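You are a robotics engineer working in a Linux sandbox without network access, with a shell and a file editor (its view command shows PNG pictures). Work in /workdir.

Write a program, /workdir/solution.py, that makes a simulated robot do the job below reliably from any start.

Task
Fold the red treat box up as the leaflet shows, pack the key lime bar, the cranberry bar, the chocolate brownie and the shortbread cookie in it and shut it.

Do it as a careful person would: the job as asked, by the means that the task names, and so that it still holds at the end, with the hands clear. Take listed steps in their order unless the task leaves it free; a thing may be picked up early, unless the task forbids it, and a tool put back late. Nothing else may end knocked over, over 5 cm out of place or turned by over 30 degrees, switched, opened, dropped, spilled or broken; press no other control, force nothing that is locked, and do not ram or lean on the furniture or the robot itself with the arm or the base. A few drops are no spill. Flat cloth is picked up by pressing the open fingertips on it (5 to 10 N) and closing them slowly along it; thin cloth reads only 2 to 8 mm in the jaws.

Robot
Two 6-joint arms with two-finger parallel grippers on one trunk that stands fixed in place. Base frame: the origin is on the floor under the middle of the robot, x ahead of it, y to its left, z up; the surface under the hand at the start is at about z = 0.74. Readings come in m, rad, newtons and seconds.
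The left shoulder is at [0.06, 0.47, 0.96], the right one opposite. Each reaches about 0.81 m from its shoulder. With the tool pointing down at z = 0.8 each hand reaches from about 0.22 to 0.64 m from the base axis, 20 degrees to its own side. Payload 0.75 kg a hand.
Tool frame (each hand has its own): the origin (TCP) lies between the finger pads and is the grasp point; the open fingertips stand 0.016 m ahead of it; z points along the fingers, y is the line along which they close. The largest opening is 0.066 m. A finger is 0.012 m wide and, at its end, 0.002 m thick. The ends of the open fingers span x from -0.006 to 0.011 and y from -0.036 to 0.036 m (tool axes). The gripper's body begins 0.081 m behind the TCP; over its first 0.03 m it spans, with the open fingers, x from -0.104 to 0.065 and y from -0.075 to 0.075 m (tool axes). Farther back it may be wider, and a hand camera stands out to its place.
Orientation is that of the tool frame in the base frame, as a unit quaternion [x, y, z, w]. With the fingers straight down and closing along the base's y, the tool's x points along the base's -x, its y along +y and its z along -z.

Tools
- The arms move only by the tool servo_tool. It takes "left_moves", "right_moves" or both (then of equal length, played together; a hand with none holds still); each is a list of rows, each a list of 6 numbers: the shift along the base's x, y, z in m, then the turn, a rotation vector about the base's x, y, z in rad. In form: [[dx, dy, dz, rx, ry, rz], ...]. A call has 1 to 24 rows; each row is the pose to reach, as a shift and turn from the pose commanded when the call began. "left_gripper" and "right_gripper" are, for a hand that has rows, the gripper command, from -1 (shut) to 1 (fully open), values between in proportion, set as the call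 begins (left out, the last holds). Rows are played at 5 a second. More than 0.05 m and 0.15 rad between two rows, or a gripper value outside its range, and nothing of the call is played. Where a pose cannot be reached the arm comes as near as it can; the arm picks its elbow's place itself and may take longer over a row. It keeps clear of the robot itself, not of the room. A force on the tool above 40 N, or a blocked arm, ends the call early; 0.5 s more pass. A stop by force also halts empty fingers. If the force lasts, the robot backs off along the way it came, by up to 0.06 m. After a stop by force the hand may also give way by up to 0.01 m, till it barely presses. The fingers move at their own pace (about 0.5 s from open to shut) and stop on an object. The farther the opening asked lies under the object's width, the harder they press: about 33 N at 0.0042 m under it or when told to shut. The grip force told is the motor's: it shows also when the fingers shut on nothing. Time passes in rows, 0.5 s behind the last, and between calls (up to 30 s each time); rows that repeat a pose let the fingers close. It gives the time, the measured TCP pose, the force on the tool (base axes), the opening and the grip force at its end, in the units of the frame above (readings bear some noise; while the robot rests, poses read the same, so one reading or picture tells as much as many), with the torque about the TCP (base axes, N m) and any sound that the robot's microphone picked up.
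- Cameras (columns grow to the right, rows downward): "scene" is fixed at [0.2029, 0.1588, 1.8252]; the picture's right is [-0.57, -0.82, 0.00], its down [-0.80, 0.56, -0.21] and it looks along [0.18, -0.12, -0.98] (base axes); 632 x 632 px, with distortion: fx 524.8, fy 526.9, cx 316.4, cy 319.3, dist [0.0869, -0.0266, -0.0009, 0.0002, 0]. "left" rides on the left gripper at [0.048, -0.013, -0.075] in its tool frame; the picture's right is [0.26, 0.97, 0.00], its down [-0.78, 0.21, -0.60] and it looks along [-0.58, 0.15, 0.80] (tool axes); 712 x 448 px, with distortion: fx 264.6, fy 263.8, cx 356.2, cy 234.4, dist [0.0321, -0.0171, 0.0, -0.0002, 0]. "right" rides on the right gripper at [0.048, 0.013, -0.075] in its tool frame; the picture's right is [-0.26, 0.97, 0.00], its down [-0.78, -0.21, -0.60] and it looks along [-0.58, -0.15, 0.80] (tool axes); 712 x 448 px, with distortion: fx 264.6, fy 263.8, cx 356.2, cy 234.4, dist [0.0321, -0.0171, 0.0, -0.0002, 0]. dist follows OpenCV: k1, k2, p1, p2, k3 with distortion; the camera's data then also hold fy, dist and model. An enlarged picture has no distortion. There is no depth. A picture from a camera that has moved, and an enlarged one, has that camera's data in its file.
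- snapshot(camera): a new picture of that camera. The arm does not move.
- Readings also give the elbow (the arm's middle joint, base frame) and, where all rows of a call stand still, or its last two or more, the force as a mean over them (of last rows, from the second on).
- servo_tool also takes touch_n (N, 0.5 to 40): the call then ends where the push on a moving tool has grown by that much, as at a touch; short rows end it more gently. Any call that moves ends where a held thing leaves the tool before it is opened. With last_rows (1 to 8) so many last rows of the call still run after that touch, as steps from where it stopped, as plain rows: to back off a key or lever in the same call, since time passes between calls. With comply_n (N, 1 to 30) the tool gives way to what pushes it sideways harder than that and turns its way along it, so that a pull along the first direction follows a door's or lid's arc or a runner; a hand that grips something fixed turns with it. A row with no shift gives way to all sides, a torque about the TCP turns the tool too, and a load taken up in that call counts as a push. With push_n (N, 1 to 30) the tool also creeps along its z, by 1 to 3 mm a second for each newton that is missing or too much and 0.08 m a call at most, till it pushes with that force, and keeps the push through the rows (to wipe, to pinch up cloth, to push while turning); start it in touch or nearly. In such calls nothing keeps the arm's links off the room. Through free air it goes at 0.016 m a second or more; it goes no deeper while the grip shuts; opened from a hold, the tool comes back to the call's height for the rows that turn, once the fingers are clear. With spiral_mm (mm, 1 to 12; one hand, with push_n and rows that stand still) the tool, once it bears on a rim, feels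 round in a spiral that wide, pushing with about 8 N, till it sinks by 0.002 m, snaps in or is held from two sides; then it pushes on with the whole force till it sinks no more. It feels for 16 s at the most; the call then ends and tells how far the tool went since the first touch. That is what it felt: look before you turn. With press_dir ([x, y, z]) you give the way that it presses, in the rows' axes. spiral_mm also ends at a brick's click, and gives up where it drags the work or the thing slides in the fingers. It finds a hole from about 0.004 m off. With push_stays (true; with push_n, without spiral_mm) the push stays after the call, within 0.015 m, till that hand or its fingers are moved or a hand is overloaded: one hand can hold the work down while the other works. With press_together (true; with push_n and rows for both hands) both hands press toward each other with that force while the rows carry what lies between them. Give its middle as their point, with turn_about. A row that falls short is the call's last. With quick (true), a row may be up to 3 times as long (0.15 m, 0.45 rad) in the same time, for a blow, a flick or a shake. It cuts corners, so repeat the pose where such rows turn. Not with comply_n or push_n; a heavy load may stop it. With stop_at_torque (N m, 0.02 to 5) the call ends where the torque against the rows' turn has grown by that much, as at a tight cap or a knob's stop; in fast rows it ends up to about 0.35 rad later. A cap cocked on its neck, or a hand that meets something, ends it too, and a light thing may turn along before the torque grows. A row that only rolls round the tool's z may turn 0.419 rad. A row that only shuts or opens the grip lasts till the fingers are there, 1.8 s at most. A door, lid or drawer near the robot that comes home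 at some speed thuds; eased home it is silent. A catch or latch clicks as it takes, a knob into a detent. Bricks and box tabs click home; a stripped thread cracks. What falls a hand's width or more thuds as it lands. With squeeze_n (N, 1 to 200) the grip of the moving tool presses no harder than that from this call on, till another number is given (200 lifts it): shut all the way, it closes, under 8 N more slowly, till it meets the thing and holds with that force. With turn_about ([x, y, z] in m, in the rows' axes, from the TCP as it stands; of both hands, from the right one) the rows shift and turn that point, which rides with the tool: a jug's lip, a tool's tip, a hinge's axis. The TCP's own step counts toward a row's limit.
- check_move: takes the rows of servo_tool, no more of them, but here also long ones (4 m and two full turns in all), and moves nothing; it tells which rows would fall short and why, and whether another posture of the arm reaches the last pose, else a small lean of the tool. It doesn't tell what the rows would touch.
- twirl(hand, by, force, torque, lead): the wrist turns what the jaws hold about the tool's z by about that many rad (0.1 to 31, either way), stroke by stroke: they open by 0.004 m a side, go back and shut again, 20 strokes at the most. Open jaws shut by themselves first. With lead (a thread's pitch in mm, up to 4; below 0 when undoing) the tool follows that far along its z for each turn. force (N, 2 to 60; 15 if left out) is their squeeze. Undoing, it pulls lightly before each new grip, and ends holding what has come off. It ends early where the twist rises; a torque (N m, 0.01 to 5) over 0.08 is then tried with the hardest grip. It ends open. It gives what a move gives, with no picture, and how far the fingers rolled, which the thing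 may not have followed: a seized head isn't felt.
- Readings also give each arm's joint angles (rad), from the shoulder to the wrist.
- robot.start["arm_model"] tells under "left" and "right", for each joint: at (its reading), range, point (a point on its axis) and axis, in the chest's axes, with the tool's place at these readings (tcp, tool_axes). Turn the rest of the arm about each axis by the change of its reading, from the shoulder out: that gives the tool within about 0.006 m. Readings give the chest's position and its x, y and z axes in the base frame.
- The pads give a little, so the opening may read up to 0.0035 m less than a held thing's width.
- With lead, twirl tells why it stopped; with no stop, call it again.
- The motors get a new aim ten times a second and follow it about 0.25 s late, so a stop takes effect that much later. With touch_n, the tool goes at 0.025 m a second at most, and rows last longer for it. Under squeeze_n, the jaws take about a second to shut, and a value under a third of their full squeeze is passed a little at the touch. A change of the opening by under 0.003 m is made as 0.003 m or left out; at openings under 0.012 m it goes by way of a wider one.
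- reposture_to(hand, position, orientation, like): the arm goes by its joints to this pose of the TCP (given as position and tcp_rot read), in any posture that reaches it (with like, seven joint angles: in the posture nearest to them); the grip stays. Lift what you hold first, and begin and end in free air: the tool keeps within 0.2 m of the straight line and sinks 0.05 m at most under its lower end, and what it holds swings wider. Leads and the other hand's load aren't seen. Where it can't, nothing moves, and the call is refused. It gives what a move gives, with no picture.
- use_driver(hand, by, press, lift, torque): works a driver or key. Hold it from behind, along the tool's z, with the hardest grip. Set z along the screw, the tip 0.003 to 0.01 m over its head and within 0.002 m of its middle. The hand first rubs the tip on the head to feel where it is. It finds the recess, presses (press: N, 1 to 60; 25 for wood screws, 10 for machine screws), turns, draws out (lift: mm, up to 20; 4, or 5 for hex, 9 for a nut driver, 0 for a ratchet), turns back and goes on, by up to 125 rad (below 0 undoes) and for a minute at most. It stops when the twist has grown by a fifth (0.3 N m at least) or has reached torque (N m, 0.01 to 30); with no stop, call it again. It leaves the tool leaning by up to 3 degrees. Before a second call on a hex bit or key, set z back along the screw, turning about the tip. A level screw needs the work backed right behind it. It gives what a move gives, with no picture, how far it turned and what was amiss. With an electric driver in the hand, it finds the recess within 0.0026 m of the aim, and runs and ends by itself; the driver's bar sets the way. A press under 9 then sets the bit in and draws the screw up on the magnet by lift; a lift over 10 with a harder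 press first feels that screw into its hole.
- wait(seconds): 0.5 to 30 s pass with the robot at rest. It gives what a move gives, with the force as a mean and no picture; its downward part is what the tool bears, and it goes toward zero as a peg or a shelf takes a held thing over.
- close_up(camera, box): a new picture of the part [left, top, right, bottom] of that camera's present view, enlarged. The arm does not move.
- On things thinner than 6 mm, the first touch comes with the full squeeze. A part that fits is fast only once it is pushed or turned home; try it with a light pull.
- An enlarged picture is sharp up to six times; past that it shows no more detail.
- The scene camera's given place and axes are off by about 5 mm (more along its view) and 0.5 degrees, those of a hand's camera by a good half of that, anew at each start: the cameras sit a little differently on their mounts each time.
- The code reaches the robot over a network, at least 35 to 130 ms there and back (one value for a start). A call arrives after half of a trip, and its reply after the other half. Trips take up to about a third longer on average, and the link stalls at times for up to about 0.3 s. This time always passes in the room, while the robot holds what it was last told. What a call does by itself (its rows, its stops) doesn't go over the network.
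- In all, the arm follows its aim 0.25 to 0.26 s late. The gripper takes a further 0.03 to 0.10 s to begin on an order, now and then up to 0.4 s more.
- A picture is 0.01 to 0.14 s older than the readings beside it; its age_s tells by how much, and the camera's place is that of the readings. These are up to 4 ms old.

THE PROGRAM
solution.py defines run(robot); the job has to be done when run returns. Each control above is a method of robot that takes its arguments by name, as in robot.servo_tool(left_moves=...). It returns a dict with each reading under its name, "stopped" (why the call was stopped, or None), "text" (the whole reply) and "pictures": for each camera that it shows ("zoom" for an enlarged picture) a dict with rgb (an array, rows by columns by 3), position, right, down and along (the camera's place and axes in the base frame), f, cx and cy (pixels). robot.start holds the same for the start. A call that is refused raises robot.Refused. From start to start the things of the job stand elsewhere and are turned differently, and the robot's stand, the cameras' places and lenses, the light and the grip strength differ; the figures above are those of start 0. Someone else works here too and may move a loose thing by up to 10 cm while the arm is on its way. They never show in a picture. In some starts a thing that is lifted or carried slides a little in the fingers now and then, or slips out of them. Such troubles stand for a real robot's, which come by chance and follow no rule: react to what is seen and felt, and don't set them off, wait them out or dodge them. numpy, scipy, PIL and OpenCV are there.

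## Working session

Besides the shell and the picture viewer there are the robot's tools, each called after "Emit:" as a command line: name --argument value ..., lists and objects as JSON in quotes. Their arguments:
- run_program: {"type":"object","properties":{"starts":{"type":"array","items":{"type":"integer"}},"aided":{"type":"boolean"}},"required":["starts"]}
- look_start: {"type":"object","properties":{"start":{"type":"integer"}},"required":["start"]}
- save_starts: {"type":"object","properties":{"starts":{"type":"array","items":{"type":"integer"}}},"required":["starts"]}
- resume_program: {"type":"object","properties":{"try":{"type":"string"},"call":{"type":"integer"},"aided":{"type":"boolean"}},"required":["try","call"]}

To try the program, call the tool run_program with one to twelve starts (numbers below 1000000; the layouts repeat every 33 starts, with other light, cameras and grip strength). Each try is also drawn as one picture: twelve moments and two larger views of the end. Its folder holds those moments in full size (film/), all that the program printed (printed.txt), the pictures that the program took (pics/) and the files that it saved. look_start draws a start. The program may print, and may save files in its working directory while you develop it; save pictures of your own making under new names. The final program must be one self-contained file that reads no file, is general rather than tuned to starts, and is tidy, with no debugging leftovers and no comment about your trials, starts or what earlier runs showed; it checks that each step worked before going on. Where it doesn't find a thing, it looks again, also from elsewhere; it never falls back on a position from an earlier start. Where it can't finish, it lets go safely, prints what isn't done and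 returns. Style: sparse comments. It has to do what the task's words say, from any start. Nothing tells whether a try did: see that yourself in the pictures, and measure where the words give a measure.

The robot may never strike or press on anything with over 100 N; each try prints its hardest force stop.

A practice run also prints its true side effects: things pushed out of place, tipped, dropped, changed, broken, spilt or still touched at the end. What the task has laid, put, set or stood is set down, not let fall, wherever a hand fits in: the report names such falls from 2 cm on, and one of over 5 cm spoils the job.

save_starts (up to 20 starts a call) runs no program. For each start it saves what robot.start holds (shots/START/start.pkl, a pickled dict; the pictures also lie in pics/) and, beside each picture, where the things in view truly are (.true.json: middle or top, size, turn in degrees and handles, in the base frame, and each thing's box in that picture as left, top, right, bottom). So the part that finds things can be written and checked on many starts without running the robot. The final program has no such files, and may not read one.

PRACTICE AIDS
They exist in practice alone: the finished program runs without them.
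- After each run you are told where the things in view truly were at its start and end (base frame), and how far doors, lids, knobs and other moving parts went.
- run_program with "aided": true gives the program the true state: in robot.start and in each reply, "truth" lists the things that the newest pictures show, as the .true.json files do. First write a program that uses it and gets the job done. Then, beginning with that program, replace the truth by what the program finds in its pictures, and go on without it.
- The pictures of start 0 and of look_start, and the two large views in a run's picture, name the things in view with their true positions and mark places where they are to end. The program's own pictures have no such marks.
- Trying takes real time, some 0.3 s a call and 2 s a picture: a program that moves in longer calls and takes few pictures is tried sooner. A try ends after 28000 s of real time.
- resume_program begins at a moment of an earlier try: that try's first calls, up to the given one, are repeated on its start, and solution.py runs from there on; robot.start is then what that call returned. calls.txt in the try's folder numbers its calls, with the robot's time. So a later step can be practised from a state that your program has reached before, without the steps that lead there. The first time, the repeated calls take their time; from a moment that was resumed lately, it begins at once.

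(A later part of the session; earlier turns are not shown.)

```bash
cd /workdir && ls && cat mk && wc -l lib/* && cat lib/f_job.py
```

```text
__pycache__
exp
lib
mk
old
pics
runs
shots
solution.py
start0
tools
view
#!/bin/bash
# ./mk            final build;  ./mk exp/X.py   build with dev hooks
F="lib/a_core.py lib/b_see.py lib/b_treat.py lib/c_bench.py lib/d_fold.py lib/e_pack.py lib/f_job.py"
if [ $# = 0 ]; then cat $F > solution.py; else cat $F lib/dev.py "$@" > solution.py; fi
python3 -m pyflakes solution.py 2>/dev/null | head; python3 -m py_compile solution.py
   336 lib/a_core.py
   337 lib/b_see.py
   103 lib/b_treat.py
   255 lib/c_bench.py
   385 lib/d_fold.py
   133 lib/dev.py
   299 lib/e_pack.py
   239 lib/f_job.py
    24 lib/k0.py
  2111 total


# ---------------------------------------------------------------- the job

class Job(Folding, Packing):
    """The steps of the job, each repeated till it is seen or felt to have worked."""

    def get_ready(self):
        for _ in range(3):
            self.survey()
            if all(self.calibrate(hand) for hand in HANDS):
                break
        else:
            raise Trouble("the arms could not be calibrated")
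        # From here on, places are reckoned from the arms rather than from the scene camera.
        common = sum(arm.shift for arm in self.body.arms.values()) * [0.5, 0.5, 0]
        for arm in self.body.arms.values():
            arm.shift = arm.shift - common
        self.box.p -= common
        self.stand_back()
        self.locate()
        self.search(list(TREATS))
        self.make_room()
        for name in TREATS:
            if self.stranded(name):
                self.pass_over(name)

    def in_place(self, shift, turn):
        """Once the back wall stands, the box is slid under one finger, which cannot turn it."""
        square = self.box.angles["back"] or abs(self.box.yaw - self.place.yaw) < turn
        return square and np.linalg.norm(self.box.p - self.place.p) < shift

    def room_from(self, name):
        """The room that a treat has to leave; one that is still to be passed over need only let the box by."""
        return self.room(() if name in self.treats and self.stranded(name) else ROOM)

    def in_the_way(self, name):
        room = self.room_from(name)
        return name not in self.treats or any(depth_in(room, point) > 0 for point in self.treats[name].outline())

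    def pass_over(self, name):
        """Hands a treat to the other hand by way of the flat lid."""
        def action(_):
            if name not in self.treats:
                self.search([name])
            if self.stranded(name):
                self.bring(name, (35, 122), OPEN)
            else:
                self.park(name, self.room())

        self.attempt(f"pass the {name} over", action, lambda: not (self.in_the_way(name) or self.stranded(name)), 10)

    def make_room(self, slack=0.012):
        """Moves the treats out of the way, and the box to where both hands can work on it."""
        for name in TREATS:
            if name not in self.packed and self.in_the_way(name):
                self.attempt(f"move the {name} aside", lambda _: self.park(name, self.room_from(name)),
                             lambda: not self.in_the_way(name), 5)
        if not self.in_place(slack, slack * 4):
            self.attempt("slide the box into place", lambda _: self.drag_box(),
                         lambda: self.locate() or self.in_place(0.015, 0.07), 8)

    def step(self, what, action, done, tries=5, outcomes=()):
        """A step on the box, which is brought back first if it has been shifted far."""
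        def act(count):
            if (count or not self.in_place(0.019, 0.12)) and self.box.angles["lid"] < 60:
                self.make_room(0.012 if count < 2 else 0.007)
            action(count)

        self.attempt(what, act, lambda: self.locate(outcomes) or done(), tries)

    def prise_up(self, name, hand, along, axes, span, tilt, width=None):
        def action(count):
            self.lay_lid()
            crease = Crease(self.box, name, along, width)
            # Fingertips that bear too hard on the table stall before they reach the edge.
            squeeze, weight = ((15, 21), (17, 21), (15, 12), (13, 16))[count % 4]
            held = self.prise(hand, crease, self.box.tool(*axes), span, tilt, squeeze, weight)
            self.box.angles[name] = PRISED * held

        self.box.angles[name] = 0
        self.step(f"prise up the {name}", action, lambda: self.box.angles[name], 8)

    def prise_flap(self, name):
        flap = FLAPS[name]
        self.prise_up(name, flap.hand, flap.prise_at, (*flap.prise_lean, flap.camera), flap.span, 24)

    def fold_flaps(self, *names):
        def fold(name, flap, extra=0):
            if self.box.angles[name] < PRISED / 2:
                self.prise_flap(name)
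            self.lay_lid()
            self.pin(OTHER[flap.hand], flap.pin_at)
            axes = self.box.tool(*flap.fold_lean, flap.camera)
            self.overfold(flap.hand, Crease(self.box, name, flap.fold_at), axes, flap.over + extra)
            self.box.angles |= {name: flap.stays} | {ear: -20 for ear in NAMES if PANELS[ear][0] == name}

        for name in names:
            if not self.box.angles[name]:
                self.prise_flap(name)
        for name in names:
            flap = FLAPS[name]
            self.step(f"fold the {name} up", lambda _: fold(name, flap), lambda: self.stands(name, flap.stays, 20))
            # A wing that does not lean inward would land on its side wall.
            if "wing" in name and not self.stands(name, flap.stays, 0):
                self.step(f"fold the {name} in", lambda _: fold(name, flap, 3),
                          lambda: self.stands(name, flap.stays, 20))

    def fold_sides(self):
        self.fold_flaps("far side", "near side")

    def ear_angle(self, name):
        """An ear that is folded in shows only by its cut edges."""
        angle, clarity = gauge_ear(self.views, self.box, name)
        if clarity <= 0.9:
            angle = gauge(self.views, self.box.folded({name: 0}), name, -60, 30) or 1
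        self.box.angles[name] = angle
        return angle

    def fold_ears(self):
        for hand, end, pin_at, over, least in (("front", -1, 50, 152, 78), ("rear", 1, -108, 165, 88)):
            ears = {f"{SIDES[side]} {'front' if end < 0 else 'back'} ear": side for side in (-1, 1)}

            def action(count):
                self.pin(OTHER[hand], pin_at)
                for name, side in ears.items():
                    if self.box.angles[name] < least:
                        self.fold_ear(hand, side, end, self.box.angles[name], over + count * 2)
                        self.box.angles[name] = over * 0.6

            for name in ears:
                self.ear_angle(name)
            self.step("fold the ears in", action, lambda: min([self.ear_angle(name) for name in ears]) >= least)

    def fold_front(self):
        def stand_up(count):
            if count == 2 or not self.box.angles["inner"]:
                self.prise_up("inner", "front", 0, (8, 0, (1, 0)), 0.048, 30, 0.0449)
            self.pin("rear", 62, 42)
            self.raise_front()

        def crease(_):
            self.pin("rear", 62, 42)
            self.square_sides()
            self.crease_top()
            self.box.angles |= {"front": 50, "top": 55, "inner": 15}

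        def lock(_):
            self.pin("rear", 62, 42)
            self.roll_front()
            self.seat_tabs()
            if self.body.clicks:
                self.box.angles |= {name: 90 for name in NAMES if "front" in name}
                self.box.angles |= {"top": 82, "inner": 98, "near side": 95, "far side": 95}

        self.step("stand the front wall up", stand_up, lambda: self.stands("front", 45, 20))
        self.step("crease the front wall's top", crease, lambda: self.box.angles["top"] and self.stands("top", 55, 10))
        self.body.clicks = 0
        self.step("lock the front wall's tabs", lock, lambda: self.body.clicks and self.stands("front", 90, 15))

    def fold_back(self):
        def action(_):
            if self.box.angles["back"] < 4:
                self.box.angles["back"] = 0
                self.prise_flap("flap")
            self.pin_front(18)
            self.lift_lid()

        self.step("stand the back wall up", action, lambda: self.stands("back", 42, 6), 5, [{"back": 42}, {"back": 0}])

    def lay_lid(self):
        """Tips a box whose back wall is folded onto its lid, so that the table backs the lid again."""
        def action(count):
            # A crease that has lost some of its set lets the box rock forward again.
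            if count % 2 and self.box.angles["flap"] < 30:
                self.fold_back()
            self.rock("rear", "back", 0.18, 0, 0, -0.5)
            self.box.angles |= {"floor": self.box.angles["back"], "back": 0}

        if self.box.angles["back"]:
            self.step("tip the box onto its lid", action, lambda: self.box.angles["floor"])

    def fold_lid(self):
        def stand_up(_):
            self.pin_front(18)
            self.raise_back()

        self.fold_flaps("far wing", "near wing", "flap")
        if self.box.angles["floor"]:
            self.step("set the box on its floor", lambda _: self.rock("front", "floor", 0.132, 0.04, 15, 4),
                      lambda: not self.box.angles["floor"])
        self.step("stand the lid up", stand_up, lambda: self.stands("back", 42, 9))

    def pack(self):
        for _ in range(4):
            for name in TREATS:
                if name not in self.packed:
                    self.attempt(f"pack the {name}", lambda _: self.stow(name),
                                 lambda: self.locate() or name in self.packed, 8)
            self.look_inside()
            forward = [name for name in sorted(self.packed) if self.box.local(self.treats[name].p)[1] < -30]
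            for name in forward:
                self.attempt(f"draw the {name} back", lambda _: self.draw_back(name), lambda: self.locate() or True)
            if len(self.packed) == len(TREATS) and not forward:
                break
        if len(self.packed) < len(TREATS):
            raise Trouble("not all the treats are seen in the box")

    def shut(self):
        def action(_):
            gape = 180 - self.box.angles["back"] - self.box.angles["lid"]
            if gape < 25:
                self.catch_lid(gape)
                self.tuck_flap(max(gape, 12))
            elif self.box.angles["lid"]:
                self.swing_bent_lid()
                self.tuck_flap(21)
            else:
                self.swing_lid()
                self.tuck_flap(32)

        sprung = [{"back": 48, "lid": lid, "flap": 70} for lid in (0, 22, 45)]
        self.step("shut the lid", action, lambda: self.box.angles["lid"] == 90 and self.stands("lid", 90, 7), 5,
                  [dict.fromkeys(("back", "lid", "flap"), 90), *sprung])


def run(robot):
    job = Job(robot)
    steps = [("make ready", job.get_ready), ("fold the sides", job.fold_sides), ("fold the ears", job.fold_ears),
             ("fold the front wall", job.fold_front), ("fold the back wall", job.fold_back),
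             ("fold the lid's wings and flap", job.fold_lid), ("pack the treats", job.pack), ("shut the box", job.shut)]
    for i, (_, step) in enumerate(steps):
        try:
            step()
        except Trouble as trouble:
            job.stand_back()
            print(f"Stopped: {trouble}. Not done: {', '.join(what for what, _ in steps[i:])}.")
            return
    print("The box is folded, packed and shut.")
```

```bash
cd /workdir && cat lib/d_fold.py
```

```text
# ---------------------------------------------------------------- folding

# How a flap is folded: by which hand and with its camera on which side; where along the crease (mm) and with what
# slant it is prised and laid over; where the other hand pins the box; the angle to go to, and the one that stays.
Flap = namedtuple("Flap", "hand camera prise_at prise_lean span fold_at fold_lean pin_at over stays")
FLAPS = {"far side": Flap("front", (0, -1), -64, (0, 8), 0.059, -30, (15, 35), 50, 150, 90),
         "near side": Flap("front", (0, -1), -10, (0, 8), 0.059, -25, (-15, 42), 50, 153, 90),
         "far wing": Flap("rear", (0, 1), 235, (0, -12), 0.057, 240, (15, -32), 152, 156, 96),
         "near wing": Flap("rear", (0, 1), 235, (0, -8), 0.057, 240, (-15, -42), 152, 160, 96),
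         "flap": Flap("rear", (1, 0), 0, (0, 0), 0.057, 0, (0, -29), 150, 116, 66)}
PRISED = 11


class Crease:
    """A crease of a panel that lies on the table, at one place along it."""

    def __init__(self, box, name, along, width=None):
        _, way, distance, outline = PANELS[name]
        self.name, self.out, self.width = name, box.R @ way, width or (outline @ way[:2]).max() - distance
        self.torque = 1.4 * np.ptp(outline @ abs(cross(way, UP))[:2])
        self.origin = box.p + self.out * distance + box.R @ abs(cross(way, UP)) * along / 1000 + UP * CARD

    def at(self, out, up):
        return self.origin + self.out * out + UP * up

    def turn(self, degrees):
        return rot(cross(self.out, UP) * np.radians(degrees))


def bulge(axes, outward, way, rise):
    """How far the finger on the outward side stands out that way from its tip, up to this height over it."""
    back, sense = np.linspace(0, 0.05, 26)[:, None], np.sign(axes[:, 1] @ outward)
    corners = np.vstack([([x, y * sense, 0] + back * [wider, thicker * sense, -1]) @ axes.T
                         for x, wider in ((-0.0045, -0.39), (0.0045, 0.21))
                         for y, thicker in ((0, 0.07), (0.002, 0.41))])
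    return (corners[corners[:, 2] < rise] @ way).max()


def on_inner_wall(front, top, inner, down):
    """Box y and z (mm) of the inner wall's face, this far down from its crease, and the way into that face."""
    a, b, c = np.cumsum([front, top, inner])
    return (np.array([-81.5 - 48.1 * cos(a) - 6.8 * cos(b) - down * cos(c) - 2 * sin(c),
                      1.5 + 48.1 * sin(a) + 6.8 * sin(b) + down * sin(c) - 2 * cos(c)]), np.array([sin(c), cos(c)]))


class Folding(Bench):
    """The moves that fold the box. Creases spring back, so each is bent well past the angle that is to stay."""

    def drag_box(self):
        """Slides the box to its place under both hands' fingertips."""
        box = self.box
        spots = {"front": touching(box.at(0, -25 if box.angles["front"] else -105, 2),
                                  self.box.tool(-15, 25 if box.angles["front"] else 15, (0, -1))),
                 "rear": touching(box.at(0, 150, 2), self.box.tool(-15, -25, (0, 1)))}
        if box.angles["floor"]:
            spots = {"front": self.on_lid(145), "rear": touching(box.at(0, 255, 2), self.box.tool(0, -15, (1, 0)))}
        elif box.angles["back"]:
            del spots["rear"]
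        for hand, pose in spots.items():
            self.approach(hand, pose, 0, self.headroom(hand))
        self.press(9, **spots)
        turn, rows = rotvec(self.place.R @ box.R.T), {}
        count = 2 + int((np.linalg.norm(self.place.p - box.p) + 0.15 * np.linalg.norm(turn)) / 0.007)
        for hand, pose in spots.items():
            points = [box.p + (self.place.p - box.p) * part + rot(turn * part) @ (pose.p - box.p)
                      for part in np.linspace(0, 1, count + 1)]
            way = unit(points[-1] - points[0] + UP * 1e-5)
            # The joints' friction lightens a hand that is drawn in, and weighs down one that reaches out.
            weight = 10 - 3.5 * way @ unit((pose.p - self.body[hand].shoulder) * [1, 1, 0])
            rows[hand] = [Pose(p, pose.R, way * 4.5 - UP * weight) for p in points[1:]]
        self.body.move(**rows)
        self.box = self.place.folded(box.angles)
        self.lift(*spots)

    def on_lid(self, y):
        """The front fingertips' pose on the lid, reaching over the box as it stands tipped back."""
        return touching(self.box.at(0, y, 1.5), self.box.tool(-17, 21, (1, 0)))

    def pin(self, hand, y, lean=40):
        """Pins the box to the table with shut fingers."""
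        pose = touching(self.box.at(0, y, 1.5), self.box.tool(0, INWARD[hand] * lean, (0, -INWARD[hand])))
        pose = self.on_lid(y) if self.box.angles["floor"] else pose
        self.approach(hand, pose, 0, self.headroom(hand))
        self.press(22, **{hand: pose})

    def pin_front(self, force):
        """Pins the box by the inner edge of the front wall's top, which also presses that level."""
        pose = Pose(self.box.at(0, -72.5, 51), self.box.tool(0, 45, (1, 0)))
        self.approach("front", pose, 0)
        self.press(force, front=pose)
        return pose

    def prise(self, hand, crease, axes, span, tilt, squeeze, weight):
        """Gives a flat flap a first set: one fingertip pins the card behind the crease, the other squeezes the
        flap's edge, and the hand tilts about the first. Tells whether the edge came along."""
        arm = self.body[hand]

        def astride(inner, degrees, opening, force=(0, 0, 0)):
            turn = crease.turn(degrees)
            return Pose(inner + turn @ crease.out * opening / 2, turn @ axes, force)

        start = astride(crease.at(crease.width - span, -0.0005), -2.5, span + 0.007)
        self.approach(hand, start, span + 0.007)
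        self.press(weight, **{hand: start})
        self.body.grip(hand, span - 0.014, 12, 4)
        inner = arm.actual().p - crease.out * arm.opening / 2
        inner[2] = TABLE + 0.002
        force = -crease.out * 3 - UP * 22
        self.body.move(**{hand: [(astride(inner, a, arm.opening - 0.002, force), 0.006)
                                 for a in np.linspace(-1.75, 2, 6)]})
        # The joints' friction takes a part of the weight, and only a firmly pinned card bears a firm squeeze.
        force -= UP * np.clip(29 - arm.felt[2], 0, 12)
        self.body.move(**{hand: [arm.goal().pressing(force)]})
        self.body.grip(hand, span - 0.018, squeeze, 3)
        opening = arm.opening
        self.body.move(**{hand: [(astride(inner, a, opening - 0.002, force), 0.006)
                                 for a in np.linspace(2, tilt, 4)[1:]]})
        self.body.wait(2)
        held = arm.opening > span - 0.016
        self.body.move(**{hand: [(astride(inner, a, opening - 0.001, -UP * 18), 0.008)
                                 for a in (tilt, tilt * 0.7, tilt * 0.4)]})
        self.body.open(hand, span + 0.007)
        self.lift(hand)
        return held

    def hook(self, hand, crease, axes, gap, push=3):
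        """Sets one open finger under a raised flap's edge. Gives the hand's pose for each angle of the flap."""
        def pose(angle, pull=0, squeeze=0, depth=0.009, axes=axes):
            upright = np.degrees(np.arctan2(-axes[2, 2], -axes[:, 2] @ crease.out))
            outer = axes[:, 1] * np.sign(axes[:, 1] @ crease.out) * 0.033
            radial, onward = crease.turn(angle) @ crease.out, crease.turn(angle) @ UP
            edge = crease.at(0, -CARD / 2) + radial * crease.width - onward * CARD / 2
            tip = edge - crease.turn(max(angle, upright)) @ crease.out * depth
            return touching(tip - outer, axes, onward * pull - radial * squeeze)

        start = pose(gap).shifted(crease.out * 0.011)
        self.approach(hand, start, 0.066, 0.07)
        self.body.move(**{hand: [start.shifted(UP * 0.015), (start, 0.005), (pose(gap, 0, push), 0.004)]})
        return pose

    def overfold(self, hand, crease, axes, angle):
        """Lays a prised flap over to this angle, keeps it there till the crease has set, and lets it back."""
        arm, pose = self.body[hand], self.hook(hand, crease, axes, PRISED)
        force = pull = crease.torque / (crease.width - 0.005)
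        self.body.move(**{hand: [(pose(a, pull * min(a / 40, 1), np.interp(a, [40, 80], [4, 0])), 0.008)
                                 for a in np.linspace(18, angle - 6, 18)]})
        while force < 19:
            lag = (pose(angle).p - arm.actual().p) @ crease.turn(angle) @ UP + 0.0015
            if lag < 0.001:
                break
            force += min(lag * 700, 4)
            self.body.move(**{hand: [pose(angle - 3, force)]})
        self.body.wait(7)
        self.body.move(**{hand: [(pose(a, pull * max(a - 95, 0) / 70), 0.012)
                                 for a in np.linspace(angle, angle / 2, 8)[1:]]})
        self.lift(hand)

    def fold_ear(self, hand, side, end, now, angle):
        """Comes down astride an ear and sweeps it in, pushing low down so that its side wall stays upright."""
        axes, opening = self.box.tool(0, -end * 40, (0, end)), 0.044
        outward = self.box.way(side, 0)

        def spot(degrees):
            return self.box.at(side * (87 - 42 * sin(degrees)), end * (78 + 42 * cos(degrees)), 14)

        def pose(degrees, push=0):
            onward = self.box.way(-side * cos(degrees), -end * sin(degrees))
            tip = spot(degrees) - onward * (bulge(axes, outward, onward, 0.031) + CARD / 2)
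            return Pose(tip - outward * opening / 2, axes, onward * push)

        starts = (Pose(spot(a), axes) for a in np.arange(now - 5, 25, 6))
        start = next((s for s in starts if self.body[hand].solve(s.shifted(outward * 0.003)) is not None), pose(30))
        self.approach(hand, start, opening, 0.07)
        first = np.clip(now, -10, 40)
        sweep = np.linspace(first, angle, 2 + int((angle - first) / 12))
        self.body.move(**{hand: [start.shifted(UP * 0.035), (start, 0.01), *[(pose(a, 1.5), 0.009) for a in sweep]]})
        self.body.wait(6)
        self.body.move(**{hand: [(pose(a), 0.012) for a in np.linspace(angle, 55, 8)[1:]]})
        self.lift(hand)

    def square_sides(self):
        """Nudges each side wall in till its ears rest on the floor; raised ears would prop the front wall's top."""
        def pose(side, x, push=0):
            return Pose(self.box.at(side * (x - 22), -15, 38), axes, self.box.way(-side * push, 0))

        axes = self.box.tool(0, 35, (0, -1))
        for side in SIDES:
            self.approach("front", pose(side, 113), 0.044, 0.04)
            self.body.move(front=[pose(side, 113), (pose(side, 88, 4), 0.005)])
            self.body.wait(2)
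            self.body.move(front=[(pose(side, 108), 0.007), pose(side, 108).shifted(UP * 0.04)])

    def astride_front(self, spot, finger, lean, opening=66, force=(0, 0)):
        """The front hand's pose with its outer (-1) or its inner (1) fingertip at this box y and z."""
        y, z = np.array(spot) - finger * opening / 2 * np.array([cos(lean), sin(lean)])
        return Pose(self.box.at(0, y, z), self.box.tool(0, lean, (1, 0)), self.box.way(0, *force))

    def raise_front(self):
        """Swings the front wall up against the ears."""
        pose = self.hook("front", Crease(self.box, "front", 0, 0.0998), self.box.tool(0, 38, (1, 0)), 5, 6)
        self.body.move(front=[(pose(a, np.interp(a, [0, 20, 90], [0, 2.5, 3]), np.interp(a, [9, 20, 50], [5, 2, 0]),
                                   np.interp(a, [10, 40], [0.009, 0.014])), 0.012) for a in np.linspace(9, 94, 18)])
        self.body.wait(3)
        self.body.move(front=[(pose(a), 0.02) for a in np.linspace(85, 35, 6)])
        self.lift("front")

    def crease_top(self):
        """Bends the front wall's top strip down over the ears. The fingertip draws the inner wall taut as it pushes;
        otherwise the inner wall's crease would give instead."""
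        def pushing(front, top, down, push):
            spot, into = on_inner_wall(front, top, 14, down)
            return self.astride_front(spot, -1, 30, force=into * push), 0.008

        start = self.astride_front((-175, 50), -1, 30)
        self.approach("front", start, 0.066)
        self.body.move(front=[start, *[pushing(front, 4, 30, 1.5) for front in (45, 58, 70)],
                             pushing(82, 8, 25, 2), pushing(82, 8, 10, 2), pushing(84, 8, 12, 3)])
        self.body.move(front=[pushing(91, *step) for step in ((12, 14, 6), (32, 17, 8), (52, 20, 9))])
        self.body.move(front=[pushing(91, top, down, 9) for top, down in ((72, 23), (88, 25), (100, 26))])
        self.body.wait(5)
        self.body.move(front=[pushing(front, top, 26, 0) for front, top in ((88, 80), (75, 62), (55, 48), (45, 40))])
        self.lift("front", height=0.04)

    def roll_front(self):
        """One finger rolls the inner wall down over the ears while the other backs the front wall, till they pinch."""
        def pushing(front, top, inner, down, push):
            spot, into = on_inner_wall(front, top, inner, down)
            return self.astride_front(spot, 1, 5, force=into * push)

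        if self.box.angles["inner"] < 45:
            opening, way = 66, [pushing(*step) for step in (
                (42, 50, 5, 28, 0), (65, 62, 5, 30, 2), (85, 70, 8, 32, 4), (91, 90, 10, 34, 6), (91, 94, 25, 37, 6),
                (91, 94, 38, 39, 6))]
        else:
            # An inner wall that has been rolled before lies on the ears till the front wall is upright.
            opening, way = 45, [self.astride_front((y, z), -1, lean, 45, (push, 0)) for y, z, lean, push in (
                (-135, 22, 45, 0), (-108, 30, 45, 1), (-96, 38, 42, 2), (-83, 41, 40, 3), (-83, 32, 22, 3),
                (-83, 17, 5, 3))]
        self.approach("front", way[0], opening / 1000, 0.04)
        self.body.move(front=[way[0], *[(pose, 0.008) for pose in way[1:]]])
        self.box.angles |= {"front": 51, "top": 55, "inner": 65}
        for inner in (38, 50, 62):
            spot, into = on_inner_wall(90, 94, inner, 39)
            opening = spot[0] + 83
            pose = self.astride_front(spot, 1, 5, opening, (0, into[1] * 5))
            self.body.move({"front": opening / 1000}, front=[(pose, 0.006)])
        rows = self.body.trace("front", [(self.astride_front((-83, 13), -1, 5, 9), 0.002)])
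        self.body.play({"front": rows}, {"front": 0}, squeeze_n=200)
        self.body.wait(2)

    def seat_tabs(self):
        """Rocks the pinching hand, so that its inner finger draws the inner wall down till the tabs click."""
        for lean in (0, -5, -10, -14, 0, 12, 20, 10, 0, -6, -12, -17, 5, 22, 5, -8, -18):
            self.body.move(front=[(self.astride_front((-83, 13), -1, lean, 9, (0, -4)), 0.002)])
            if self.body.clicks >= 2 and lean < -10:
                break
        self.body.move(front=[self.body["front"].goal().pressing((0, 0, 0))])
        self.body.open("front", 0.066)
        self.lift("front", height=0.09)

    def lift_lid(self):
        """Swings the lid up by its prised flap till the back wall stands against the ears."""
        def axes(angle):
            return self.box.tool(0, np.interp(angle, [gap + 5, 90], [-28, -55]), (1, 0))

        gap = max(self.box.angles["back"] - 2, 2)
        pose = self.hook("rear", Crease(self.box, "back", 0, 0.239), axes(gap), gap, 4)
        self.body.move(rear=[(pose(a, 1.5, np.interp(a - gap, [3, 15, 45], [4, 2, 0]),
                                  np.interp(a - gap, [1, 20], [0.009, 0.017]), axes(a)), 0.014)
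                             for a in np.linspace(gap + 1, 100, 34)])
        self.body.wait(5)
        way = [(pose(a, depth=0.017, axes=axes(a)), 0.025) for a in np.linspace(92, 38, 7)]
        self.body.move(rear=[*way, way[-1][0].shifted(self.box.way(0, 0.045, 0.065))])

    def rock(self, hand, name, out, up, lean, end):
        """Tips the box over on the back crease, by a fingertip this far out and up on the part that is raised (m)."""
        crease, now = Crease(self.box, name, 0), self.box.angles[name]

        def pose(angle):
            return Pose(crease.origin + crease.turn(angle) @ (crease.out * out + UP * up),
                        self.box.tool(0, lean, (0, -INWARD[hand])))

        self.approach(hand, pose(now + 8), 0, 0.075)
        self.body.move(**{hand: [pose(now + 8), *[(pose(a), 0.01) for a in np.linspace(now, end, 8)]]})
        self.lift(hand, height=0.09)

    def from_behind(self):
        """Tool axes for pushing from behind the box; the left arm turns its wrist away from the furniture."""
        return rot(UP * (0.3 if self.body["rear"].name == "left" else 0)) @ self.box.tool(0, -52, (0, 1))

    def behind_lid(self, back, lid, push=0, forward=0, out=None):
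        """The pose of the rear fingertips on the lid's outside, this far out from its crease (mm)."""
        both, out = back + lid, out or np.interp(back, [60, 85], [135, 100])
        spot = self.box.at(0, 81.5 + 48 * cos(back) + out * cos(both) + 2 * sin(both),
                           1.5 + 48 * sin(back) + out * sin(both) - 2 * cos(both))
        into, axes = self.box.way(0, -sin(both), cos(both)), self.from_behind()
        return Pose(spot - into * 0.0045 * abs(axes[:, 0] @ into), axes, into * push + self.box.way(0, -forward))

    def push_back_up(self, angle, lid=0, push=1.5, out=None):
        """Pushes the back wall up to this angle from behind the lid."""
        now = min(self.box.angles["back"], 50)
        start = self.behind_lid(now - 10, lid, out=out)
        self.approach("rear", start.shifted(self.box.way(0, 0.05)), 0, 0.06)
        self.body.move(rear=[start.shifted(self.box.way(0, 0.05)), start, *[
            (self.behind_lid(a, lid + 5, push, 0, out), 0.018) for a in np.linspace(now - 3, angle, 11)]])

    def raise_back(self):
        self.push_back_up(93)
        self.body.wait(5)
        self.body.move(rear=[*[(self.behind_lid(a, 0), 0.025) for a in np.linspace(85, 40, 6)],
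                              self.behind_lid(40, 0).shifted(self.box.way(0, 0.06))])

    def on_flap(self, gape, flap, push=0, close=0, lean=None):
        """The front hand's pose astride the lid's front corner, one fingertip on the flap and one on the lid, with
        the lid this far from shut; push is toward the hinge."""
        along, shut = np.array([cos(gape), -sin(gape)]), np.array([-sin(gape), -cos(gape)])
        spot = [81, 49.5] - along * (153.2 + 19 * cos(flap) + 2 * sin(flap)) + shut * (19 * sin(flap) - 2 * cos(flap))
        return self.astride_front(spot, -1, lean or 40 - gape, 32, along * push + shut * close)

    def behind_back(self, gap=0, up=0):
        """The pose of the rear fingertips behind the upright back wall (mm)."""
        return Pose(self.box.at(0, 84.5 + gap, 41 + up), self.from_behind())

    def swing_lid(self):
        """Brings the lid forward while the front hand pins the front wall; that hand then takes it by its corner."""
        pin, first = self.pin_front(14), self.on_flap(37, 65, lean=45)
        self.push_back_up(91)
        self.body.move(rear=[(self.behind_lid(91, a, 2.5, 1), 0.014) for a in (18, 30, 42, 54)])
        self.body.move(front=[pin, pin.shifted(self.box.way(0, -0.04, 0.035))])
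        self.body.move({"front": 0.032}, front=[
            first.shifted(self.box.way(0, -0.045, 0.025)), first.shifted(self.box.way(0, -0.006, 0.012)),
            (first, 0.005), (self.on_flap(33, 70, 1, 1.2, 45), 0.005)])
        self.body.move(rear=[self.behind_lid(88, 35), self.behind_back(23, 50), self.behind_back(15),
                              (self.behind_back(3), 0.004)])

    def swing_bent_lid(self):
        """A lid that has been bent before gives sooner than the back wall, so it is pushed close to its crease."""
        pin, first = self.pin_front(14), self.on_flap(42, 76, lean=25)
        self.push_back_up(91, self.box.angles["lid"], 4, 12)
        self.body.move(rear=[(self.behind_lid(91, 54, 4, 1, out), 0.014) for out in (25, 45)])
        self.body.move(front=[pin, pin.shifted(self.box.way(0, -0.04, 0.035))])
        self.body.move({"front": 0.032}, front=[
            first.shifted(self.box.way(0, -0.06)), first,
            *[(self.on_flap(gape, 76, 0, 1.2, lean), 0.006) for gape, lean in ((35, 25), (28, 20), (21, 16))]])
        self.body.move(rear=[self.behind_back(23, 50), self.behind_back(18), (self.behind_back(2), 0.004)])

    def catch_lid(self, gape):
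        """Takes a lid that stands ajar by its corner, with the rear hand behind the back wall."""
        first = self.on_flap(gape + 1, 80)
        self.approach("rear", self.behind_back(25), 0, 0.06)
        self.body.move(rear=[self.behind_back(25), (self.behind_back(3), 0.004)])
        self.approach("front", first.shifted(self.box.way(0, -0.008)), 0.032, 0.04)
        self.body.move(front=[first.shifted(self.box.way(0, -0.008, 0.012)), (first, 0.005)])

    def tuck_flap(self, widest):
        """One hand backs the box while the other bends the flap in and lowers it behind the front wall."""
        arm = self.body["front"]
        for force in (8, 11, 14):
            self.body.move(front=[(self.on_flap(widest, 70, 1, 1.2), 0.005)])
            steps = np.repeat([(31, 80, 0.5), (28, 92, 0.75), (24, 102, 1), (20, 106, 1), (16, 106, 1), (13, 106, 1),
                               (10, 106, 1), (10, 106, 1), (10, 100, 0.5), (9, 96, 0), (9, 92, 0)], 2, 0)
            steps = np.minimum(steps * [1, 1, force], [widest, 180, force])
            self.body.move(front=[(self.on_flap(gape, flap, push, 0.8), 0.1) for gape, flap, push in steps],
                           rear=[(self.behind_back().pressing(self.box.way(0, -push * cos(gape))), 0.1)
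                                  for gape, _, push in steps])
            # A flap that has stayed outside the front wall keeps the hand back.
            if force == 14 or (arm.goal().p - arm.actual().p) @ self.box.way(0, 1) < 0.005:
                break
            self.body.move(front=[(self.on_flap(gape, 65, 0, 0.8), 0.008) for gape in np.linspace(12, widest, 3)])
        self.body.move(front=[(self.astride_front((y, 71), 1, lean, 32, (0, -1.5)), 0.008)
                             for y, lean in ((-47, 25), (-50, 0))])
        self.press_lid()
        self.body.move(rear=[self.behind_back(30, 10)])
        self.lift("front")
        self.body.move(rear=[self.behind_back(80, 80)])

    def press_lid(self):
        """Presses the lid flush: one fingertip is on it, and the other lands on the front wall."""
        for force in (3, 6, 9, 13):
            self.body.move(front=[(self.astride_front((-77, 51), -1, 0, 32, (0, -force)), 0.005)])
            if self.box.local(self.body["front"].actual().p)[2] < 52.5:
                break
        self.body.wait(5)
```

```bash
cd /workdir && cat lib/c_bench.py
```

```text
# ---------------------------------------------------------------- looking and basic moves

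# Where the box is worked on, with its front wall toward the left arm or the right one.
PLACES = {"left": Box([0.415, 0.085, TABLE], np.diag([-1.0, -1, 1])),
          "right": Box([0.415, -0.085, TABLE], np.diag([-1.0, 1, 1]))}
OTHER = {"front": "rear", "rear": "front"}
INWARD = {"front": 1, "rear": -1}
RESTS = {"front": (15, -250, -12), "rear": (0, 445, 0)}
MAP_X, MAP_Y = np.arange(0.2, 0.9, 0.005), np.arange(-0.6, 0.7, 0.005)


def leaning(arm, p, tilt, aside=0, roll=0):
    """Tool axes at p, tilted away from the shoulder and to the left, then rolled (degrees)."""
    out = unit((p - arm.shoulder) * [1, 1, 0])
    left = cross(UP, out)
    z = unit(out * np.tan(np.radians(tilt)) + left * np.tan(np.radians(aside)) - UP)
    return rot(-z * np.radians(roll)) @ frame(z, left)


def touching(p, axes, force=(0, 0, 0)):
    """The pose at which the lower corner of slanted fingertips is as high as p."""
    return Pose(p + UP * 0.0045 * abs(axes[2, 0]), axes, force)


class Bench:
    """Both arms, their cameras, and what is known of the box and the treats."""

    def __init__(self, robot):
        self.body = Body(robot)
        self.box, self.treats, self.packed, self.views, self.blind = self.place, {}, set(), [], []
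        self.table, self.edge = np.zeros((len(MAP_X), len(MAP_Y)), np.uint8), 0.36

    @property
    def place(self):
        return PLACES[self.body["front"].name]

    def view(self, camera, part=None):
        """A new picture, with a hand's camera where it truly is."""
        view = View(self.body.look(camera, part))
        if camera in HANDS:
            arm = self.body[camera]
            view.p, view.R = arm.camera(arm.read)
        return view

    def chart(self, view):
        """Adds to the map of where the table is open from above."""
        colours, seen = top_view(view, TABLE, MAP_X, MAP_Y)
        wood = seen & (shares(colours, wood_colour(view))["wood"] > 0.5)
        self.table |= cv2.morphologyEx(wood.astype(np.uint8), cv2.MORPH_OPEN, np.ones((5, 5)))
        things = [corners[:, :2] for corners in self.box.slabs()]
        things += [treat.outline(0.012) for treat in self.treats.values()]
        covered = painted(self.table.shape, [(xy - [MAP_X[0], MAP_Y[0]])[:, ::-1] / 0.005 for xy in things])
        # The flat box may overhang the table's front edge.
        self.table |= (covered > 0) & (MAP_X[:, None] > 0.31)
        self.edge = MAP_Y[self.table[abs(MAP_X - 0.62) < 0.17].mean(0) > 0.3].max(initial=self.edge)

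    def margins(self, points):
        """How far within the open table these places are; negative beyond it."""
        table = cv2.morphologyEx(self.table, cv2.MORPH_CLOSE, np.ones((7, 7))) * (MAP_Y > self.edge - TABLE_WIDTH)
        depth = cv2.distanceTransform(table, cv2.DIST_L2, 3) - cv2.distanceTransform(1 - table, cv2.DIST_L2, 3)
        cells = np.round((points[..., :2] - [MAP_X[0], MAP_Y[0]]) / 0.005).astype(int)
        cells = np.clip(cells, 0, np.array(table.shape) - 1)
        return depth[cells[..., 0], cells[..., 1]] * 0.005

    def intrusion(self, hand, q):
        """How much too near the arm comes to the tall furniture that stands at the table's left edge."""
        corners = self.body[hand].corners(q)
        return max(np.minimum(corners[:, 0] - 0.38, corners[:, 1] - self.edge + 0.02).max(), 0)

    def travel(self, hand, q):
        """Goes to q through free air: straight, or by way of postures higher up and farther from the left edge."""
        arm, ways, here = self.body[hand], [], self.body[hand].actual()
        if self.intrusion(hand, arm.read) > 0.008 or here.p[1] > self.edge + 0.04:
            clear = [max(here.p[0] - 0.04, 0.26), min(here.p[1], self.edge - 0.14), here.p[2]]
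            self.body.move(**{hand: [(Pose(clear, here.R), 0.02)]})
        for rise, swing in ((0, 0), (0.1, 0), (0.1, 0.12), (0.2, 0), (0.2, 0.25), (0.3, 0), (0.3, 0.35),
                            (0.45, 0), (0.45, 0.35)):
            by = np.array([-swing * arm.sense, -rise, 0, 0, 0, 0])
            way = [arm.read, arm.read + by, q + by, q] if rise else [arm.read, q]
            postures = np.vstack([np.linspace(a, b, 12) for a, b in zip(way, way[1:])])
            lows = [-arm.pose(posture).p[2] for posture in postures]
            intrusions = [self.intrusion(hand, posture) for posture in postures]
            fault = sum(max(max(values) - max(values[0], values[-1]) - 0.008, 0) for values in (lows, intrusions))
            ways.append((fault, way))
        for fault, way in sorted(ways, key=lambda pair: pair[0]):
            if fault < 0.008:
                try:
                    for goal in way[1:]:
                        self.body.anchor(hand, goal)
                    return
                except Refusal:
                    pass
        raise Trouble(f"the {arm.name} arm finds no way")

    def hover(self, hand, pose):
        """Brings the open hand to a pose for looking, or as near to it as the furniture allows."""
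        arm = self.body[hand]
        for aside in np.arange(0, 0.2, 0.01):
            q = arm.solve(pose.shifted([0, -aside, 0]))
            if q is not None and not self.intrusion(hand, q):
                break
        else:
            raise Trouble(f"the {arm.name} hand cannot reach {np.round(pose.p, 3)}")
        if abs(q - arm.read).max() > 0.04:
            self.travel(hand, q)
        self.body.open(hand, 0.066)

    def rest(self, *hands):
        """Parks the hands beyond the box's ends, from where their cameras see all of it between the open fingers."""
        for hand in hands:
            x, y, lean = RESTS[hand]
            self.hover(hand, Pose(self.place.at(x, y, 210), self.place.tool(0, lean, (0, -INWARD[hand]))))

    def headroom(self, hand):
        """How high over the table the hand has to come and go."""
        return 0.19 if hand == "front" and self.box.angles["floor"] else 0.07

    def stand_back(self):
        """Lets go of the box and brings both hands to rest."""
        for hand in HANDS:
            arm = self.body[hand]
            for _ in range(3):
                try:
                    if arm.actual().p[2] < TABLE + self.headroom(hand) - 0.01:
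                        self.lift(hand, height=self.headroom(hand))
                    self.rest(hand)
                    break
                except Trouble as trouble:
                    print(f"the {arm.name} hand is held up: {trouble}")

    def back_out(self):
        """Draws hands that may be caught in the box back along their fingers."""
        for hand, arm in self.body.arms.items():
            here = arm.actual()
            if here.p[2] < TABLE + 0.17 and np.linalg.norm(self.box.cloud() - here.p, axis=1).min() < 0.04:
                with suppress(Trouble):
                    if 0.002 < arm.opening < 0.03:
                        self.body.open(hand, 0.04)
                    self.body.move(**{hand: [here, (here.shifted(here.R[:, 2] * -0.05), 0.01)]})

    def attempt(self, what, action, done, tries=4):
        """Repeats an action till it is seen to have worked."""
        for count in range(tries):
            try:
                action(count)
            except Trouble as trouble:
                print(f"{what}: {trouble}")
                self.back_out()
            self.stand_back()
            if done():
                return
        raise Trouble(f"could not {what}")

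    def find_blank(self, views):
        """Finds the flat box, whichever way round it lies, and gives the hands their parts. Tells if it was seen."""
        found = {name: find_box(views, place, range(-90, 90, 3)) for name, place in PLACES.items()}
        name = max(found, key=lambda name: found[name][1])
        if name != self.body["front"].name:
            self.body.swap()
        self.box, share = found[name]
        return share > 0.3

    def survey(self):
        """Finds the table's edge and the flat box with the scene camera, before and after the arms have moved."""
        views = []
        for _ in range(2):
            whole = self.view("scene")
            corners = whole.project([[x, y, TABLE] for x in (0.2, 0.68) for y in (-0.32, 0.42)])
            part = np.clip([corners.min(0), corners.max(0)], 0, np.array(whole.rgb.shape[1::-1]) - 1).ravel()
            views += [whole, self.view("scene", part)]
            self.chart(whole)
            self.rest(*HANDS[::-1])
        if not self.find_blank(views[::2]) and not self.find_blank([self.view(hand) for hand in HANDS]):
            raise Trouble("the flat box was not found")
        self.box = fit_box(views[1::2], self.box)[0]
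        self.chart(views[2])
        self.rest(*HANDS)

    def calibrate(self, hand):
        """Finds the arm's errors from pictures of the flat box. Tells whether they agree."""
        arm, sightings, misfits, turn = self.body[hand], [], np.zeros(0), -self.body[hand].sense
        postures = [arm.aim]
        for along, height, tilt, aside, roll in (
                (60, 0.2, 0, 0, 0), (60, 0.12, 25, 20, -40), (20, 0.16, 15, -25, -85), (40, 0.1, 35, 0, -15),
                (0, 0.13, 20, 25, 45), (30, 0.17, 10, 0, 90), (60, 0.1, 0, -20, 30), (0, 0.2, 30, 0, 140),
                (-30, 0.09, 30, 0, 0)):
            target = self.box.at(0, 40 - INWARD[hand] * along)
            for extra in range(0, 30, 5):
                R = leaning(arm, target, tilt + extra, turn * aside, turn * roll)
                sight = R @ unit([-0.2, 0, 1])
                q = arm.solve(Pose(np.clip(target + sight * height / sight[2], [0.33, -1, 0], [0.46, 1, 2]), R))
                if q is not None and abs(q[4]) > 0.25 and not self.intrusion(hand, q):
                    postures.insert(-1, q)
                    break
        self.body.open(hand, 0.066)
        for q in postures:
            self.travel(hand, q)
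            view = self.view(hand)
            information, count = fit_view(view, self.box, (36, 28, 20, 12, 6, 4, 3, 3)[min(len(sightings), 2):])
            if count > 60:
                sightings.append((arm.read, view.p, view.R, np.linalg.inv(information)))
                misfits = arm.calibrate(sightings)
        return (misfits < 4).sum() >= 7

    def locate(self, outcomes=()):
        """Finds the box anew in both hands' pictures, with those of these sets of angles that fit best."""
        self.views = [self.view(hand) for hand in HANDS]
        if self.box.angles["floor"]:
            outcomes = [{}, {"floor": 0, "back": self.box.angles["floor"]}]
        self.box = max(map(self.box.folded, outcomes), key=lambda box: cover(self.views, box), default=self.box)
        self.refit()
        nearby, doubt = self.box, mismatch(self.views, self.box)
        if doubt > 0.06:
            self.box = find_box(self.views, self.box, range(-48, 49, 4))[0]
            self.refit()
            if mismatch(self.views, self.box) > doubt - 0.01 - 0.8 * np.linalg.norm(self.box.p - nearby.p):
                self.box = nearby

    def refit(self):
        """Fits the box's place to the last pictures, and the angles of those creases that they show well."""
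        locked = self.box.angles["inner"] > 90
        bent = [name for name in NAMES if self.box.angles[name] and not (locked and name.endswith("side"))]
        box, spread, _ = fit_box(self.views, self.box, bent, bend=8, reaches=(12, 8, 5, 3, 3))
        shown = {name: box.angles[name] for name, doubt in zip(bent, spread[3:])
                 if doubt < 1 and name.endswith(("side", "back", "floor"))}
        self.box = Box(box.p, box.R, self.box.angles | shown)

    def stands(self, name, angle, slack, low=0):
        """Whether the last pictures show this crease within slack of the angle, or past it."""
        self.box.angles[name] = angle
        seen = gauge(self.views, self.box, name, low, angle + 15)
        if seen < angle - slack:
            self.box.angles[name] = seen
        self.refit()
        return seen >= angle - slack

    def approach(self, hand, pose, opening, height=0.05):
        """Brings the hand over the pose, with its fingers this far apart."""
        q = self.body[hand].solve(pose.shifted(UP * height))
        if q is None:
            raise Trouble(f"the {self.body[hand].name} hand cannot reach {np.round(pose.p, 3)}")
        self.body.open(hand, opening)
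        self.travel(hand, q)

    def press(self, force, **poses):
        self.body.move(**{hand: [pose.shifted(UP * 0.008), (pose, 0.004), pose.pressing(-UP * force)]
                          for hand, pose in poses.items()})

    def lift(self, *hands, height=0.07):
        """Eases off where the hands are, and raises them."""
        spots = {hand: Pose(self.body[hand].actual().p, self.body[hand].goal().R) for hand in hands}
        self.body.move(**{hand: [here, (here.shifted(UP * 0.008), 0.004), here.shifted(UP * height)]
                          for hand, here in spots.items()})
```

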